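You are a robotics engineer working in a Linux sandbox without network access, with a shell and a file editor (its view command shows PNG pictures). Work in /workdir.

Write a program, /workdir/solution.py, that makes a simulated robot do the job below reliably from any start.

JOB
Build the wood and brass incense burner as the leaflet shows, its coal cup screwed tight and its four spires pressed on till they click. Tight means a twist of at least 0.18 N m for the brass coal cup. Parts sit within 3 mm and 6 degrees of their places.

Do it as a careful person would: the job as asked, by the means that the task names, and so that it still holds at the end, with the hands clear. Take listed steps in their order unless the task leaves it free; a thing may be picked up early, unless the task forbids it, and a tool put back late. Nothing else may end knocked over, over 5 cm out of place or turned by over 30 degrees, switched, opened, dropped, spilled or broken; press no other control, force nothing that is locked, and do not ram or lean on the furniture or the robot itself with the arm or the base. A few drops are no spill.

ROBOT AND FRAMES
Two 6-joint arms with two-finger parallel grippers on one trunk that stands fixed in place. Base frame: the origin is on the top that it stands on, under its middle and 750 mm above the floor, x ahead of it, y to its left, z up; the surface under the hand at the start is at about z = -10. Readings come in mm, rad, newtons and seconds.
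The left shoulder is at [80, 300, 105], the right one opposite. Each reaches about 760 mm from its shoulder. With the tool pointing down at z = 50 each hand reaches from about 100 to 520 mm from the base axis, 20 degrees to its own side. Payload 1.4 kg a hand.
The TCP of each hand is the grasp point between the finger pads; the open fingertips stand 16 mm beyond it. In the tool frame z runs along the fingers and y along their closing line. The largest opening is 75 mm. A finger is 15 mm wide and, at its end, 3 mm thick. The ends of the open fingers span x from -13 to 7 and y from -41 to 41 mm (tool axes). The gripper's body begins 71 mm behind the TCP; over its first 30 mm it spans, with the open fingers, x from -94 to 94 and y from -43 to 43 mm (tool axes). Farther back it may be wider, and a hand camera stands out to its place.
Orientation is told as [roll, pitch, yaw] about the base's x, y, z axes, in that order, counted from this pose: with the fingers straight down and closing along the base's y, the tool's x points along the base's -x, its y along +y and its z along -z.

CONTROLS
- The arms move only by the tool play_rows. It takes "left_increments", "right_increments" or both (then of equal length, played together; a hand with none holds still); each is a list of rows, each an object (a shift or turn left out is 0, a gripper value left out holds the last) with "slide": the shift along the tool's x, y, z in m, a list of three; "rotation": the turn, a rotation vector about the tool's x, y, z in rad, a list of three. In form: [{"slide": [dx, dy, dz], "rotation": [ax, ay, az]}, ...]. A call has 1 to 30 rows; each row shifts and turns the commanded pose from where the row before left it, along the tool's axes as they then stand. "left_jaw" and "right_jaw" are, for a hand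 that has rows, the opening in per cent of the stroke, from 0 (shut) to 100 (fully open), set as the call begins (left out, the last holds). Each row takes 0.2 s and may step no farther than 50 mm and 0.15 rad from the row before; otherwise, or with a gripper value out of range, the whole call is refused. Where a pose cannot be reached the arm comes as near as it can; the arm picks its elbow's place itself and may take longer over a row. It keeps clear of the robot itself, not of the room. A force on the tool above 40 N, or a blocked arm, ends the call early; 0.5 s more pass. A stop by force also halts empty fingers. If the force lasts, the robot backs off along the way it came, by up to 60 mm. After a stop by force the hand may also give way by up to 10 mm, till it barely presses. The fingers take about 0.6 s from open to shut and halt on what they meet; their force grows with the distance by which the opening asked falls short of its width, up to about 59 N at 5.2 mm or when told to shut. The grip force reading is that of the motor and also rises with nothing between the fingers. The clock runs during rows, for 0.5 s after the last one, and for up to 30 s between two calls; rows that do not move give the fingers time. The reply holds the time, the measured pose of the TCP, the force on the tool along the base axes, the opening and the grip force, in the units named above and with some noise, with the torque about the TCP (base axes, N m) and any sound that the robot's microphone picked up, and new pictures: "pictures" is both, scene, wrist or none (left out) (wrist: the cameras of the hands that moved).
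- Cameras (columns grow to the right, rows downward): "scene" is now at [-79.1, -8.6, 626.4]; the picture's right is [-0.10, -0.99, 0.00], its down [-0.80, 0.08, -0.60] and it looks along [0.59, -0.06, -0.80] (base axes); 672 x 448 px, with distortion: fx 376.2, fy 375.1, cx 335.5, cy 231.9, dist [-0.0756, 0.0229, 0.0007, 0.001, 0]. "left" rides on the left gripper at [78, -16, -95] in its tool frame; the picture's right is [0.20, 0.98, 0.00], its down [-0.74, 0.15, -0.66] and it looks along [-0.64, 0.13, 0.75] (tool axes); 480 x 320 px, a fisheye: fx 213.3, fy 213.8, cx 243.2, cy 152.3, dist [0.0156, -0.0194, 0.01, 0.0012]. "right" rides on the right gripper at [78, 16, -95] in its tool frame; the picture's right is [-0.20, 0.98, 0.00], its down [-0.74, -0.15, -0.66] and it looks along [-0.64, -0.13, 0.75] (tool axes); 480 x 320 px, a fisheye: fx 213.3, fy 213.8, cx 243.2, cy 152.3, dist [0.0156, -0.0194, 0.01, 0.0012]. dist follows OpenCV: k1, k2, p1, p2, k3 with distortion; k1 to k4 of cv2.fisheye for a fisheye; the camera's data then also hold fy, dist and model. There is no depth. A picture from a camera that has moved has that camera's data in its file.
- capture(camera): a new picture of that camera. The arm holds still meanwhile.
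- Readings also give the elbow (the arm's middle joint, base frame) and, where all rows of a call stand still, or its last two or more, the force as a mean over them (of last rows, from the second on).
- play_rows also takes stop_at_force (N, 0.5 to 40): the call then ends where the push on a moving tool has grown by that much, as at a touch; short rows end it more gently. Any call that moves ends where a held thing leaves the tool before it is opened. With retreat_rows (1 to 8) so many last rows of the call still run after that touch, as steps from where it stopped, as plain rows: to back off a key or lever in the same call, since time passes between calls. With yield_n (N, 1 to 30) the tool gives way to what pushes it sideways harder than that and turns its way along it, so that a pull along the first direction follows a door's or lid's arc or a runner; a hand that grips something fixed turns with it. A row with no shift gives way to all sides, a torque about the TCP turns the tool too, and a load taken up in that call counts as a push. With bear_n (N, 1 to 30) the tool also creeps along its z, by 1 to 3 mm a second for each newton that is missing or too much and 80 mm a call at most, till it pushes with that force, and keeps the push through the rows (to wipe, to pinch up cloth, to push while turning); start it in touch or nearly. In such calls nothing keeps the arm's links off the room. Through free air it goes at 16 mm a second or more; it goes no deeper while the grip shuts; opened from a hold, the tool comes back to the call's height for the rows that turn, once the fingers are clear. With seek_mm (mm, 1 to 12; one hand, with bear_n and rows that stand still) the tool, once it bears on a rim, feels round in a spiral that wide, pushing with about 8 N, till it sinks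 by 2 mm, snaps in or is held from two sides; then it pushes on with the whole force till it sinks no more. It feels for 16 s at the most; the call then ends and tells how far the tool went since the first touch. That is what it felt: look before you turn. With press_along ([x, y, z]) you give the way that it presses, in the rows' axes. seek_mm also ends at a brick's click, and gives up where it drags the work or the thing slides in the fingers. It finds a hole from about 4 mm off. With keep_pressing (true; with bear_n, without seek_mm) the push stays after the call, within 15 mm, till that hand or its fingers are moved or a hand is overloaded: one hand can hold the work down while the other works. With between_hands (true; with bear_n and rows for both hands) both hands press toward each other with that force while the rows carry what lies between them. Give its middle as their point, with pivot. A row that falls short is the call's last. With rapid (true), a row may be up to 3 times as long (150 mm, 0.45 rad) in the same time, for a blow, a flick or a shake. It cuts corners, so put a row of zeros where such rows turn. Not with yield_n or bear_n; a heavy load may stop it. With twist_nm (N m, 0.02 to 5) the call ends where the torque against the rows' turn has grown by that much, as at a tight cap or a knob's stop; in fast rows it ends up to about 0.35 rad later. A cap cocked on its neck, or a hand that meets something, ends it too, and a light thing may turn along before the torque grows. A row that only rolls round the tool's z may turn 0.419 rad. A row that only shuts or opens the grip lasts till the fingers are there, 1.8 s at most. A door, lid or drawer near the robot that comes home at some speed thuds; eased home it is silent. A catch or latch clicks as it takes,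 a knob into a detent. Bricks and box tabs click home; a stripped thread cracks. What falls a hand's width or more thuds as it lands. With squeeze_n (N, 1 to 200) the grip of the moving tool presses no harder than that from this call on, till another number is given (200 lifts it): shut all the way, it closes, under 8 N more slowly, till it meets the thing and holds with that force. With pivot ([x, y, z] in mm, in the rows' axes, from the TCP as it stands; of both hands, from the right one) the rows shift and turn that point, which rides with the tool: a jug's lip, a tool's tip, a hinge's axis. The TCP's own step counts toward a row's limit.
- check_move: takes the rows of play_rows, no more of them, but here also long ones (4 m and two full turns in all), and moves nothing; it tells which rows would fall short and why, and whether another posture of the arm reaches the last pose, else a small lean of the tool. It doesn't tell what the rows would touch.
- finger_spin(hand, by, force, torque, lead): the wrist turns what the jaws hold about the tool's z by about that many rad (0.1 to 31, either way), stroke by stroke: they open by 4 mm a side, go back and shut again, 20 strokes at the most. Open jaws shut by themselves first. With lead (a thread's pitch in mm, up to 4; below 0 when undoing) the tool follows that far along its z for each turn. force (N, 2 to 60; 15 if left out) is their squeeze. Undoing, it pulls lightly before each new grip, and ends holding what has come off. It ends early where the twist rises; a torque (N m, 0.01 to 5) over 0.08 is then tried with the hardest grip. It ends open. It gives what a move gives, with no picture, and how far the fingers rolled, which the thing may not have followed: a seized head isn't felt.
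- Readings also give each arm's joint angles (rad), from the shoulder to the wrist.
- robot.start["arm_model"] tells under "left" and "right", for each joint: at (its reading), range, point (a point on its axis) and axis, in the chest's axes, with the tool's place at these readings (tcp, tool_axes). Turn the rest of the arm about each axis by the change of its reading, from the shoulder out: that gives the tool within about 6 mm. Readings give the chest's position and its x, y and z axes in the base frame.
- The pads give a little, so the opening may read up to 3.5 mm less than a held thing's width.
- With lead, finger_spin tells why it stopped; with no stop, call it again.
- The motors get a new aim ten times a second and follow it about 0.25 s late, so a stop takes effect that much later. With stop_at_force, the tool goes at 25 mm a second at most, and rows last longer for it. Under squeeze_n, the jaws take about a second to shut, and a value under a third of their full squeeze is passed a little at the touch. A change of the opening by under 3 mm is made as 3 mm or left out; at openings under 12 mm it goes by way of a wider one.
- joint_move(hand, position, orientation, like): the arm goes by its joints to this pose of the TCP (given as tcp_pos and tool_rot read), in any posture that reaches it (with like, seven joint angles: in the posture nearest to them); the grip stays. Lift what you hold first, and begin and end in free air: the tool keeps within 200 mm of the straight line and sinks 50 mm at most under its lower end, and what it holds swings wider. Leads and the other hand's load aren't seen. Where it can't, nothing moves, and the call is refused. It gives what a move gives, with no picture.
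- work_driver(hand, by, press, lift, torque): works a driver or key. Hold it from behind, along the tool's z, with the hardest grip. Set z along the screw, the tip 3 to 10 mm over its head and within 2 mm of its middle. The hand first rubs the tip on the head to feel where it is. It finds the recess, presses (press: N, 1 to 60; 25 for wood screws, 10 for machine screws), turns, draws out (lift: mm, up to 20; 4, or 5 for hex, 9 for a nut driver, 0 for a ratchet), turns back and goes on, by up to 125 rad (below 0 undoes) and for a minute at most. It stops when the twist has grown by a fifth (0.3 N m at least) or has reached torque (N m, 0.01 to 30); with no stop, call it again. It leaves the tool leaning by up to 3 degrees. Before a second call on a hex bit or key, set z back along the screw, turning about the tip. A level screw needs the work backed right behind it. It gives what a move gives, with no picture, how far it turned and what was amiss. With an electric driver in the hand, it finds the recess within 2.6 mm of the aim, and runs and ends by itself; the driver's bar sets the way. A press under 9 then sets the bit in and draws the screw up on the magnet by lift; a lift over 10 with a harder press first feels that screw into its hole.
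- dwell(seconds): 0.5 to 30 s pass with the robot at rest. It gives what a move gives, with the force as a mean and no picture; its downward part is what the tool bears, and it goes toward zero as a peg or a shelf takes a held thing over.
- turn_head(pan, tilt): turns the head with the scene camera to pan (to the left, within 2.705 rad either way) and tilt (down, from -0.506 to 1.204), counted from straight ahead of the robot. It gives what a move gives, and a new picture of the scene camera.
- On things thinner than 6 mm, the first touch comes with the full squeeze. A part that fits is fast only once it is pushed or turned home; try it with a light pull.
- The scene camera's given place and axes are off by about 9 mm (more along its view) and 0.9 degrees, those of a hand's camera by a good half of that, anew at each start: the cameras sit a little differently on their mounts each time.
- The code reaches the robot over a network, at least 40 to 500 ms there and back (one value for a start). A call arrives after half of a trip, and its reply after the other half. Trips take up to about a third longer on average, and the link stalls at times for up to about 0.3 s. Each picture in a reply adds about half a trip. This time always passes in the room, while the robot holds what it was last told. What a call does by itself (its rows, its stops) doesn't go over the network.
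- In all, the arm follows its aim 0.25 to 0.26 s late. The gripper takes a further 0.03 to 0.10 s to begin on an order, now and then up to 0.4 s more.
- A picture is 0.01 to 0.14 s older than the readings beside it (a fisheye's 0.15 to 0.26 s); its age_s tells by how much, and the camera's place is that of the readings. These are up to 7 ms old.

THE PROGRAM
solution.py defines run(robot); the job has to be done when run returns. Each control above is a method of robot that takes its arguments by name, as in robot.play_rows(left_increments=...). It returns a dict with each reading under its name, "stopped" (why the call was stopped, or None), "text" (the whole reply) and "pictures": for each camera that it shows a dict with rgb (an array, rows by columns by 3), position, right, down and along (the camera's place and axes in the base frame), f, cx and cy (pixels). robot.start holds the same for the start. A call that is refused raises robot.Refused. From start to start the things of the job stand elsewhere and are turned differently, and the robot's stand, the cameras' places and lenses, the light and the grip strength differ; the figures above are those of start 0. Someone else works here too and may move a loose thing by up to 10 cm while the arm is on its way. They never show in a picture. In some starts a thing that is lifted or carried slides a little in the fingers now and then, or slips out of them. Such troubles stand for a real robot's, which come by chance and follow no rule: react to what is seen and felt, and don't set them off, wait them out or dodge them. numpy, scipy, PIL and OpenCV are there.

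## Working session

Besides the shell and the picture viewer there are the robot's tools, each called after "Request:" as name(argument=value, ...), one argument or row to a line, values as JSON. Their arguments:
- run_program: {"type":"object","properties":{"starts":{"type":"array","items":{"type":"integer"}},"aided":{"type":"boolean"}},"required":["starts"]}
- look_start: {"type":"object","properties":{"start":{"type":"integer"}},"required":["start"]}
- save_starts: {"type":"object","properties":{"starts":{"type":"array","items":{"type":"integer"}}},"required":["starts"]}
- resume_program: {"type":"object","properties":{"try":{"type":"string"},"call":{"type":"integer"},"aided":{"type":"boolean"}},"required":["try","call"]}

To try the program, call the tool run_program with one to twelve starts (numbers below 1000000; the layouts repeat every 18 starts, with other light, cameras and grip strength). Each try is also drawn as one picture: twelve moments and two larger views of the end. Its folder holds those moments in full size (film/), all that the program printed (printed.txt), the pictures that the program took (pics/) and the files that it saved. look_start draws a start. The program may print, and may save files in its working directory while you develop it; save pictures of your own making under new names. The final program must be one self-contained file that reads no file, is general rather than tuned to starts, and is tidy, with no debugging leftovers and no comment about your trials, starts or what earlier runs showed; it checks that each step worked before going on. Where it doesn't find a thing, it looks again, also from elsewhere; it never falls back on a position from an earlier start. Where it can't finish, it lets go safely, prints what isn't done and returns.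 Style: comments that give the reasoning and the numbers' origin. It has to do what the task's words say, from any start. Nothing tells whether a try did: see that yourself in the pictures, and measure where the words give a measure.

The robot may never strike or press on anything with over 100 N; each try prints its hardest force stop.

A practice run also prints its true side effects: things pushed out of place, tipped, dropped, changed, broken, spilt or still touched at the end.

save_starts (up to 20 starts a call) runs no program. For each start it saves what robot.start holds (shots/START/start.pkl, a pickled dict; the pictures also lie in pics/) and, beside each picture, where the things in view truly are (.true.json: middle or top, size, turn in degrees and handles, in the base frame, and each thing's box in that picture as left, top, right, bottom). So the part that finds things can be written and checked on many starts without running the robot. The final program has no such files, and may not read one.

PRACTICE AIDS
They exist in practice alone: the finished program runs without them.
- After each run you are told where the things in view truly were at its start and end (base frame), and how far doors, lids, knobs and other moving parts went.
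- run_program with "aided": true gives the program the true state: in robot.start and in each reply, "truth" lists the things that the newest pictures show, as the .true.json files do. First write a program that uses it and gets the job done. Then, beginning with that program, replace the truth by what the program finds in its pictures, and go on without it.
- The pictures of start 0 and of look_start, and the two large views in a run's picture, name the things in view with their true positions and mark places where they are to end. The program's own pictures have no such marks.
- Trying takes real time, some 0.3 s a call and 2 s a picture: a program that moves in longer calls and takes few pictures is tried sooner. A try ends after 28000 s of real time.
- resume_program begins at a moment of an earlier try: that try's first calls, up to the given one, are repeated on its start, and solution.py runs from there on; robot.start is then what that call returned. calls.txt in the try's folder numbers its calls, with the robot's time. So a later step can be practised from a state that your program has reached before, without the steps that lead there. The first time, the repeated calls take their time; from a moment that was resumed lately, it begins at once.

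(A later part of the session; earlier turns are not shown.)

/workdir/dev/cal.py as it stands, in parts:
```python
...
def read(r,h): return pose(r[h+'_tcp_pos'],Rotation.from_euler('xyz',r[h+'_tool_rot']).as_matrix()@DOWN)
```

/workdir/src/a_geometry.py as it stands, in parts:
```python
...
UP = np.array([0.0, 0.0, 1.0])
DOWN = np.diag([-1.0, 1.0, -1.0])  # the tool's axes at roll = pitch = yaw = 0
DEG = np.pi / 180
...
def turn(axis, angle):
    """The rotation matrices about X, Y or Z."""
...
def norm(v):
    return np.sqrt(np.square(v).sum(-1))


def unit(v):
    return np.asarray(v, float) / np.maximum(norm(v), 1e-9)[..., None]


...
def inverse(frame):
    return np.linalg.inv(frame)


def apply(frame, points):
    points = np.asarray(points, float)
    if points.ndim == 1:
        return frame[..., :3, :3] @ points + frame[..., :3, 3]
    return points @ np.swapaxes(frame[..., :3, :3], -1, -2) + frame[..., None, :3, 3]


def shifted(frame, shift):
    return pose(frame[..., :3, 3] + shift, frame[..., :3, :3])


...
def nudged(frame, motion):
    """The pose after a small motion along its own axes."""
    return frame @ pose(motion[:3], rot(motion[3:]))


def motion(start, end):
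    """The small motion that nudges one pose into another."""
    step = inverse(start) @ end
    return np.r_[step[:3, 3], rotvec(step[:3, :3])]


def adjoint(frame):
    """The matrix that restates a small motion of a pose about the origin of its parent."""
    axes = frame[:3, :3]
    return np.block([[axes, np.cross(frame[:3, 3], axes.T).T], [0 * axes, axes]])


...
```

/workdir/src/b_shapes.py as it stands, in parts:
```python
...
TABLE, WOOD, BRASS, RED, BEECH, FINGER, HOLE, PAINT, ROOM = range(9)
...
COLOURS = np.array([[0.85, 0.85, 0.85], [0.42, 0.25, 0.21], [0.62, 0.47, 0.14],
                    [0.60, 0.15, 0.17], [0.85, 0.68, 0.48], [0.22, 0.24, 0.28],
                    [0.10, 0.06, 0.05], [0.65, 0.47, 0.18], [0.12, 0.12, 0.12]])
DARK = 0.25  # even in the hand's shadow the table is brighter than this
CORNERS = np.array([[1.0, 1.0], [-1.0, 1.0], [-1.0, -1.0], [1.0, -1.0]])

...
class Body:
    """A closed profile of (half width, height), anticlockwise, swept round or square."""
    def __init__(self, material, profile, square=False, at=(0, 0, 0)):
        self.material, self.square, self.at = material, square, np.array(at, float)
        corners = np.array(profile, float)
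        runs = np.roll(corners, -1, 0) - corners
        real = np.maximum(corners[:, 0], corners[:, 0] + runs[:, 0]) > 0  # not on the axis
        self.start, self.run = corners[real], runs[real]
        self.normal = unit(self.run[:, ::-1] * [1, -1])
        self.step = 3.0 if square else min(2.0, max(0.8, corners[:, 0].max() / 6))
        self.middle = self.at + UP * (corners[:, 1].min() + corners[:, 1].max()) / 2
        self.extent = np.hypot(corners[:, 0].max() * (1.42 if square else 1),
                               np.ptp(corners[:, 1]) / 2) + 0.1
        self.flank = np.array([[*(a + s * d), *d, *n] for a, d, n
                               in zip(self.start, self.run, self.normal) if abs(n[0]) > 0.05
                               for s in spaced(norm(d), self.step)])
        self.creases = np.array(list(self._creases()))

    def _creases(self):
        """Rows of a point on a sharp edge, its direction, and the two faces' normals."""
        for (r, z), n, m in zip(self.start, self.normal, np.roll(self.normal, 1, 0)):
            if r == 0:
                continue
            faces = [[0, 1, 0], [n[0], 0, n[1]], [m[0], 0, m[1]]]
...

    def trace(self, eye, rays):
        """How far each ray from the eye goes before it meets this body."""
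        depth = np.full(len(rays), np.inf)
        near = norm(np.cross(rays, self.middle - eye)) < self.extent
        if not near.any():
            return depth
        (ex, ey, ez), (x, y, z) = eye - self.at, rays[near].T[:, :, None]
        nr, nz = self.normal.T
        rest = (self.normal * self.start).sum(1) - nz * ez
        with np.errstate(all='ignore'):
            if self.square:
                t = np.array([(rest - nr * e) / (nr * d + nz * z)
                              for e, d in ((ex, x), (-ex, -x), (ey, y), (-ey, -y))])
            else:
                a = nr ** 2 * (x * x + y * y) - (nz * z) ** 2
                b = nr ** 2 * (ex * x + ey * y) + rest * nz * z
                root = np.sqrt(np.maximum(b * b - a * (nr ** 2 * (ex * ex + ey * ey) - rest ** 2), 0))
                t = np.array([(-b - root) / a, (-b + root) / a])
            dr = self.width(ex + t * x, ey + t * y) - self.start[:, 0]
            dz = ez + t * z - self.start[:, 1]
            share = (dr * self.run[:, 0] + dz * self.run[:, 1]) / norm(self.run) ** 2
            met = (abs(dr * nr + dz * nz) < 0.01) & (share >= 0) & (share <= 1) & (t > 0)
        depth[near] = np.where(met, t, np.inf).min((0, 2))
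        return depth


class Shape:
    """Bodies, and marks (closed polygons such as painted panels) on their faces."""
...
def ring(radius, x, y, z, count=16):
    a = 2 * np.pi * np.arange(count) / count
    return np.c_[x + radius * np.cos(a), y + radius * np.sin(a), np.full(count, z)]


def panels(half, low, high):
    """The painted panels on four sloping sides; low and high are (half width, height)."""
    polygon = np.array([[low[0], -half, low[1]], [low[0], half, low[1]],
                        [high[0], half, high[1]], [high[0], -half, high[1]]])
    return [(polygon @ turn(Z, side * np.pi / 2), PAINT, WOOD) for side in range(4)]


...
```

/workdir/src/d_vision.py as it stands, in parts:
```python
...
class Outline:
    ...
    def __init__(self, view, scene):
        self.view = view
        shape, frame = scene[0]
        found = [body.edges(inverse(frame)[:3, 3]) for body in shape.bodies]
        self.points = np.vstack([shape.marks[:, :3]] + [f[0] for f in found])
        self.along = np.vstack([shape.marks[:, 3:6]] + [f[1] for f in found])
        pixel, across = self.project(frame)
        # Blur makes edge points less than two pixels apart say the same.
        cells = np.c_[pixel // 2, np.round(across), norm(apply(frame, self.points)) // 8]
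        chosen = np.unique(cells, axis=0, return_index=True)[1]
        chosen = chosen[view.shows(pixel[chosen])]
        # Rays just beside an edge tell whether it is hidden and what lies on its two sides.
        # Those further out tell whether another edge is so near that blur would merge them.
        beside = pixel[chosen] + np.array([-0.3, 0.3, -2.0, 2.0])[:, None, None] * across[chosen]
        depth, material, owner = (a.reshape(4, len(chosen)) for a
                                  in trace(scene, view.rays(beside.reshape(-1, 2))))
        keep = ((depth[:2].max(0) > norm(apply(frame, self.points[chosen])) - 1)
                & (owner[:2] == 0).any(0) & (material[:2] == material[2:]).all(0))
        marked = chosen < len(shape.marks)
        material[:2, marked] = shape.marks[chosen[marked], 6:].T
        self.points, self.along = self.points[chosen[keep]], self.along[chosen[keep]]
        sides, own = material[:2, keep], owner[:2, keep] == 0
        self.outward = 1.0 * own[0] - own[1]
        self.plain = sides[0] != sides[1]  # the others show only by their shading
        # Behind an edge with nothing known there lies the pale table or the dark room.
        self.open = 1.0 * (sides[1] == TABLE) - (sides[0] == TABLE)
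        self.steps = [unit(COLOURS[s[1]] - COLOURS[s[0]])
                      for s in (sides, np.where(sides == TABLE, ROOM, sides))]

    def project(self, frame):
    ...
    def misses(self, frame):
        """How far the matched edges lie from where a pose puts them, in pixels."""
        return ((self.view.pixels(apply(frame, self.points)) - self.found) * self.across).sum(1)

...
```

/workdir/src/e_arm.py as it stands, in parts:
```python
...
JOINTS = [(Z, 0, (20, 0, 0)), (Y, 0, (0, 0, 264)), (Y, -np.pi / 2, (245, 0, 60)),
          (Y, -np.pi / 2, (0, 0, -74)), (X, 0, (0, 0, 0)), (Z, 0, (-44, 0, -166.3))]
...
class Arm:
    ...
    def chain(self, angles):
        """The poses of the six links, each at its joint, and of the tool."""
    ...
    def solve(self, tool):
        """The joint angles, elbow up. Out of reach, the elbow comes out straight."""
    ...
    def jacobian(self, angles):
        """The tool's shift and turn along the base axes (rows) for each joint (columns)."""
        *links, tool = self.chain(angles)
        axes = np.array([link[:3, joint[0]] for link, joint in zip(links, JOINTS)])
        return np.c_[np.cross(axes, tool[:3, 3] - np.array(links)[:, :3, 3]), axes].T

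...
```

View /workdir/v/a.png

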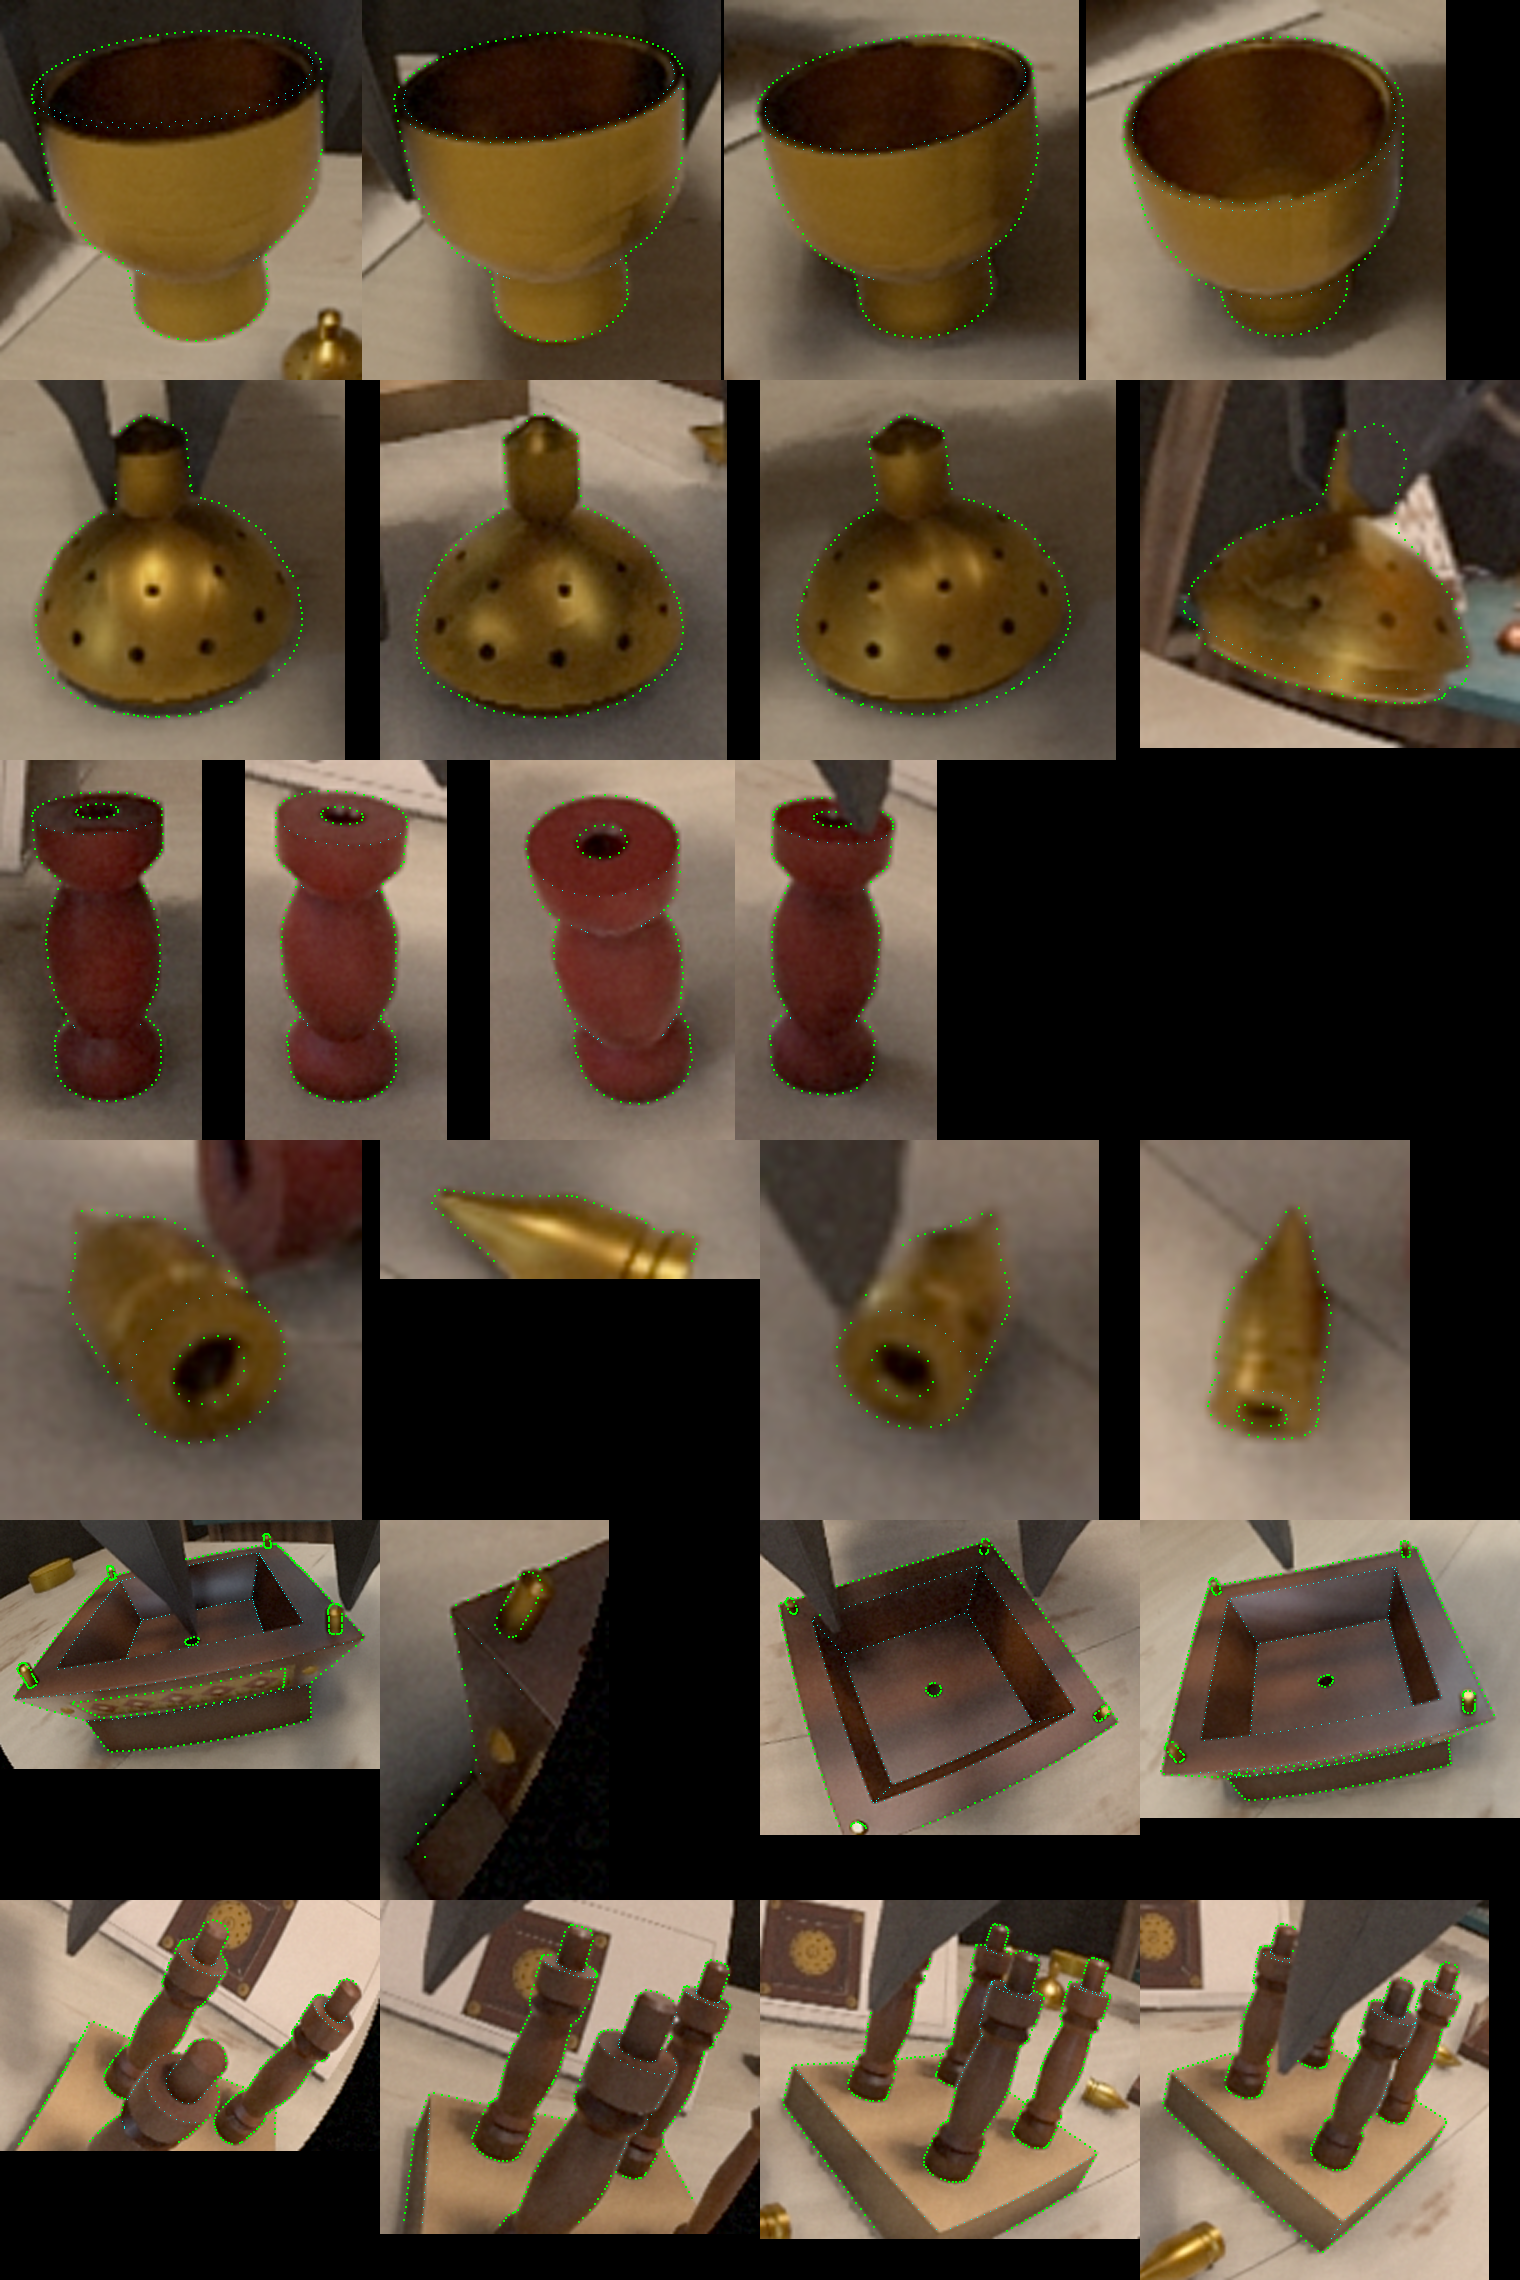

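```bash
cd /workdir && python3 - <<'E'
s=open('src/d_vision.py').read()
s=s.replace('''        self.steps = [unit(COLOURS[s[1]] - COLOURS[s[0]])
                      for s in (sides, np.where(sides == TABLE, ROOM, sides))]
''','''        steps = np.diff(COLOURS[[sides, np.where(sides == TABLE, ROOM, sides)]], axis=1)[:, 0]
        # Brass mirrors light and dark, so only its hue counts.
        self.steps = unit(steps - steps.mean(2, keepdims=True) * (sides == BRASS).any(0)[:, None])
''')
open('src/d_vision.py','w').write(s)
s=open('src/b_shapes.py').read()
s=s.replace('''        self.creases = np.array(list(self._creases()))
''','''        self.creases = np.array(list(self._creases()))
        # Distances from the profile, in half millimetres and out to NEAR, are kept as a table.
        cells = np.round(2 * (corners + [0, NEAR])).astype(np.int32)
        inside = cv2.fillPoly(np.zeros(cells.max(0)[::-1] + 2 * NEAR, np.uint8), [cells], 1)
        self.field = (ndimage.distance_transform_edt(1 - inside)
                      - ndimage.distance_transform_edt(inside)).astype(np.float32) / 2
''')
s=s.replace('''    def trace(self, eye, rays):
        """How far each''','''    def distance(self, points):
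        x, y, z = np.moveaxis(points - self.at, -1, 0)
        rows, columns = self.field.shape
        return self.field[np.clip(2 * (z + NEAR) + 0.5, 0, rows - 1).astype(int),
                          np.minimum(2 * self.width(x, y) + 0.5, columns - 1).astype(int)]

    def trace(self, eye, rays):
        """How far each''')
s=s.replace("CORNERS =","NEAR = 90  # mm; what is farther from the middle of an arm's link is no obstacle to it\nCORNERS =")
s+='''class Balls:
    """Balls that stand in for an arm where it hides things."""

    material = FINGER

    def __init__(self, middles, radii):
        self.middles, self.radii = middles, radii

    def trace(self, eye, rays):
        ahead = rays @ (self.middles - eye).T
        inside = self.radii ** 2 + ahead ** 2 - norm(self.middles - eye) ** 2
        return np.where((inside > 0) & (ahead > 0), ahead, np.inf).min(1)


'''
open('src/b_shapes.py','w').write(s)
E
cat > src/c_parts.py <<'E'
# --------------------------------------------------------------------------------------
# The parts. Their profiles were fitted to close pictures, to about 0.3 mm. A part's origin
# is the middle of its lower end, and its z points up when it is in its place.
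# --------------------------------------------------------------------------------------

FOOT_TOP, ROD_TOP = 53.4, 150.6
TENON, SHAFT = 11.0, 64.0  # a pillar's ends, and its length between them (the spindle's too)
HEAD_FLOOR, HEAD_RIM, PIN = 22.0, 47.9, 8.5
CUP_RIM, DOME_LIP = 54.0, 4.0
WALL_SLOPE = np.arctan2(60 - 46.1, HEAD_RIM - HEAD_FLOOR)  # of the head's outer faces
SPINS = np.arange(0, 360, 15) * DEG


def mirrored(half, length):
    return half + [(r, length - z) for r, z in half[::-1]]


def grip(point, depth, tilt, axes=np.eye(3)):
    """The tool with a point at some depth between its pads, and its camera side tilted down."""
    return pose(point, axes @ turn(Y, -tilt * DEG) @ DOWN) @ pose([1, 0, -depth])


class Kind:
    """A kind of thing.

    width: between the pads when it is held; hold: the height on it that the pads take;
    depth: how far beyond the TCP that is; tilts: the tool's, in degrees, the best first;
    travel: how far it sinks from where it first meets its peg or hole to its seat."""

    def __init__(self, name, bodies, marks=(), width=0, hold=0, depth=0, tilts=(), travel=0):
        self.name, self.shape, self.body = name, Shape(bodies, marks), bodies[0]
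        self.width, self.hold, self.travel = width, hold, travel
        self.radius, self.height = self.body.start.max(0)
        self.spins = SPINS[::6] if self.body.square else SPINS
        self.grips = [(grip(UP * hold, depth, tilt), abs(tilt - tilts[0]) / 40) for tilt in tilts]
        # A few points on its edges, about a centimetre apart, stand for it when it is carried.
        points = np.vstack([body.creases[:, 0] + body.at for body in bodies])
        cells = points // min(self.radius, 15)
        self.skin = points[np.unique(cells, axis=0, return_index=True)[1]]


FOOT = Kind('foot',
            [Body(WOOD, [(0, 0), (62, 0), (62, 10.9), (57.4, 10.9), (43.7, 40), (46, 41),
                         (46, FOOT_TOP), (0, FOOT_TOP)], square=True),
             Body(BRASS, [(0, FOOT_TOP), (2.8, FOOT_TOP), (2.8, ROD_TOP - 1.5), (1.6, ROD_TOP),
                          (0, ROD_TOP)])],
            [(ring(4.6, *corner * 30, FOOT_TOP), HOLE, WOOD) for corner in CORNERS]
            + panels(35, (55.3, 17.3), (47.6, 33.6)))
HOLDER = Kind('pillar holder', [Body(BEECH, [(0, 0), (50, 0), (50, 20), (0, 20)], square=True)])
TIN = Kind('tin of polish', [Body(BRASS, [(0, 0), (43.5, 0), (43.5, 28), (0, 28)])])
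SPINDLE = Kind('spindle',
               [Body(RED, mirrored([(0, 0), (12.7, 0), (12.7, 7.7), (7.9, 14), (11.4, 23),
                                    (12.2, 29)], SHAFT))],
               [(ring(4, 0, 0, SHAFT), HOLE, RED)],
               width=26, hold=60, depth=5, tilts=(30, 20, 10, 40, 50, 60), travel=ROD_TOP - FOOT_TOP)
PILLAR = Kind('pillar',
              [Body(WOOD, mirrored([(0, 0), (3.1, 0), (4.3, 1.5), (4.3, TENON), (8.7, TENON),
                                    (8.7, 18.5), (8.2, 24.2), (6.4, 27.2), (8.1, 40)],
                                   SHAFT + 2 * TENON))],
              width=18, hold=70, depth=5, tilts=(32, 22, 10, 42, 52, 62), travel=TENON)
HEAD = Kind('head',
            [Body(WOOD, [(0, 0), (46.1, 0), (46.1, 21.7), (60, HEAD_RIM), (45.3, HEAD_RIM),
                         (36.1, HEAD_FLOOR), (0, HEAD_FLOOR)], square=True)]
            + [Body(BRASS, [(0, 0), (2.2, 0), (2.2, PIN - 1), (1.3, PIN), (0, PIN)],
                    at=(*corner * 53, HEAD_RIM)) for corner in CORNERS],
            [(ring(3.7, 0, 0, HEAD_FLOOR), HOLE, WOOD)] + panels(35.4, (48.5, 25), (57.7, 42.2)),
            width=13.5, travel=ROD_TOP - FOOT_TOP - SHAFT)
CUP = Kind('coal cup',
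           [Body(BRASS, [(0, 0), (15.2, 0), (15.2, 15.6), (23.8, 25.4), (27.4, 37.6),
                         (27.6, CUP_RIM), (24, 38), (15, 23), (0, 23)])],
           width=55, hold=46, depth=6, tilts=(28, 18, 5, 38, 48, 58),
           travel=HEAD.travel - HEAD_FLOOR)
SPIRE = Kind('spire',
             [Body(BRASS, [(0, 0), (7.3, 0), (7.3, 2.7), (6.5, 5), (7.3, 7.5), (7.2, 16.7),
                           (4.6, 23.2), (1, 33), (0, 33)])],
             [(ring(3.2, 0, 0, 0)[::-1], HOLE, BRASS)],
             width=14.5, hold=13, depth=10, tilts=(32, 20, 5, 42), travel=PIN)
DOME = Kind('dome',
            [Body(BRASS, [(0, 0), (24, 0), (24, DOME_LIP), (28, DOME_LIP), (27.3, 9), (22.8, 18),
                          (17.4, 23.7), (8.3, 30), (7, 34), (7, 45.4), (0, 50.3)])],
            width=14, hold=41, depth=10, tilts=(35, 25, 10, 45, 55), travel=DOME_LIP)
# The head is wider than the hand opens, so it is taken by a wall. It would swing till the
# wall's outer face lay flat on a pad, so the tool leans by that slope from the outset.
HEAD.grips = [(grip([0, -49.5, 39.5], 7, tilt, turn(X, WALL_SLOPE) @ turn(Z, side)),
               abs(tilt - 15) / 40) for tilt in (-10, 2, 15, 28, 40) for side in (0, np.pi)]


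E
cat > src/f_belief.py <<'E'
# --------------------------------------------------------------------------------------
# What is where. Arms and cameras are off by far more than the fits allow, so one Kalman
# filter estimates their errors together with the poses of all things.
# --------------------------------------------------------------------------------------

def variances(shifts, degrees):
    """The covariance of a small motion, from its standard deviations."""
    return np.diag(np.r_[np.ones(3) * shifts, np.ones(3) * degrees * DEG] ** 2)


def restated(spread, frame):
    """The covariance of a pose's small motion, restated for that of its parent."""
    return adjoint(frame) @ spread @ adjoint(frame).T


class Belief:
    """The joint covariance of the errors of all frames."""

    def __init__(self):
        self.frames, self.cov = [], np.zeros((0, 0))

    def add(self, frame, spread):
        self.frames.append(frame)
        self.cov = np.pad(self.cov, (0, len(spread)))
        frame.slot = slice(len(self.cov) - len(spread), len(self.cov))
        self.cov[frame.slot, frame.slot] = spread

    def slopes(self, a, b):
        """The small motion of frame b, as seen from a, that each error gives."""
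        return adjoint(inverse(b.pose)) @ (b.slopes() - a.slopes())

    def spread(self, a, b):
        slopes = self.slopes(a, b)
        return slopes @ self.cov @ slopes.T

    def learn(self, a, b, found, after, noise):
        """Take in a fit of b's pose seen from a, which narrowed spread + noise down to after."""
        goal = motion(a.sees(b), found)
        goal = nudged(found, -noise @ inverse(self.spread(a, b) + noise) @ goal)
        for _ in range(3):  # the slopes change a little as the frames move
            slopes = self.slopes(a, b)
            before = slopes @ self.cov @ slopes.T
            errors = self.cov @ slopes.T @ np.linalg.solve(before + 1e-4 * noise,
                                                           motion(a.sees(b), goal))
            for frame in self.frames:
                frame.correct(errors[frame.slot])
        gain = self.cov @ slopes.T @ inverse(before + noise)
        self.cov -= gain @ (before + noise - after) @ gain.T
        self.cov = (self.cov + self.cov.T) / 2

    def tie(self, a, b, misses):
        """Take in that misses(b's pose seen from a), in standard deviations, are about zero."""
        values = np.array([misses(nudged(a.sees(b), step)) for step in 1e-5 * np.eye(7, 6)])
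        slopes = (values[:6] - values[6]).T / 1e-5 @ self.slopes(a, b)
        gain = self.cov @ slopes.T @ inverse(slopes @ self.cov @ slopes.T + np.eye(len(slopes)))
        for frame in self.frames:
            frame.correct(-gain[frame.slot] @ values[6])
        self.cov -= gain @ slopes @ self.cov


class Frame:
    """An uncertain pose that rides on its parent, if it has one."""

    def __init__(self, belief, parent, local, spread):
        self.belief, self.parent, self.local = belief, parent, local
        belief.add(self, spread)

    @property
    def pose(self):
        return self.parent.pose @ self.local if self.parent else self.local

    def sees(self, other):
        return inverse(self.pose) @ other.pose

    def own_slopes(self):
        return adjoint(self.pose)

    def slopes(self):
        """Its small motion about the base's origin for each error of the belief."""
        slopes = self.parent.slopes() if self.parent else np.zeros((6, len(self.belief.cov)))
        slopes[:, self.slot] = self.own_slopes()
        return slopes

    def correct(self, error):
        self.local = nudged(self.local, error)

    def loosen(self, spread):
        self.belief.cov[self.slot, self.slot] += spread

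    def put(self, parent, local, spread):
        """Forget where it was."""
        self.parent, self.local = parent, local
        self.belief.cov[self.slot] = self.belief.cov[:, self.slot] = 0
        self.loosen(spread)

    def attach(self, parent):
        """From now on it rides on another frame, with all the doubt that lies between them."""
        change = np.eye(len(self.belief.cov))
        change[self.slot] = self.belief.slopes(parent, self)
        self.belief.cov = change @ self.belief.cov @ change.T
        self.parent, self.local = parent, parent.sees(self)


class Linkage(Frame):
    """An arm's end on its stand. Each joint is off its reading by a fixed offset, by a sag
    that grows with the lever of the hand's weight, and by play that changes as it moves."""

    OFFSET = np.array([1.5, 1.5, 1.5, 2.5, 2.5, 2.5]) * DEG
    SAG = np.array([0.01, 0.6, 0.6, 1.0, 1.0, 0.01]) * DEG  # for 300 mm of lever
    PLAY = np.array([0.12, 0.12, 0.12, 0.22, 0.22, 0.22]) * DEG

    def __init__(self, belief, arm):
        self.arm, self.errors = arm, np.zeros((3, 6))
        self.angles = arm.solve(arm.read)
        stand = Frame(belief, None, pose(arm.base), variances(4, [1, 1, 0.01]))
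        spread = np.diag(np.r_[self.OFFSET, self.SAG, self.PLAY] ** 2)
        super().__init__(belief, stand, shifted(arm.read, -arm.base), spread)

    def levers(self, angles):
        *links, tool = self.arm.chain(angles)
        weight = apply(tool, [-44, 0, -120])  # the gripper's motor
        return np.stack([np.cross(link[..., :3, joint[0]], weight - link[..., :3, 3])[..., 2]
                         for link, joint in zip(links, JOINTS)], -1) / 300

    def bend(self, angles):
        """What the joints truly stand at, beyond these readings."""
        offset, sag, play = self.errors
        return offset + sag * self.levers(angles) + play

    def own_slopes(self):
        joints = (adjoint(self.parent.pose @ pose(self.local[:3, 3]))
                  @ self.arm.jacobian(self.angles + self.bend(self.angles)))
        return np.hstack([joints, joints * self.levers(self.angles), joints])

    def correct(self, error):
        self.errors += error.reshape(3, 6)
        self.local = shifted(self.arm.chain(self.angles + self.bend(self.angles))[-1], -self.arm.base)

    def follow(self):
        """Take in the arm's new reading. The farther it went, the less is known of its play."""
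        angles = self.arm.solve(self.arm.read)
        kept = np.exp(-norm(angles - self.angles) / 0.25)
        self.angles, cov = angles, self.belief.cov
        play = slice(self.slot.stop - 6, self.slot.stop)
        cov[play] *= kept
        cov[:, play] *= kept
        cov[play, play] += np.diag((1 - kept ** 2) * self.PLAY ** 2)
        self.errors[2] *= kept
        self.correct(np.zeros(18))


class Thing(Frame):
    """A thing of some kind. Its slack is the covariance of a mishap that may have moved it."""

    STANDING = variances(0.15, 0.15)  # how truly a thing rests on a face

    def __init__(self, kind, parent, local, spread):
        super().__init__(parent.belief, parent, local, spread)
        self.kind, self.slack = kind, spread

    @property
    def middle(self):
        return apply(self.pose, self.kind.body.middle)


E
```

```text
(no output)
```

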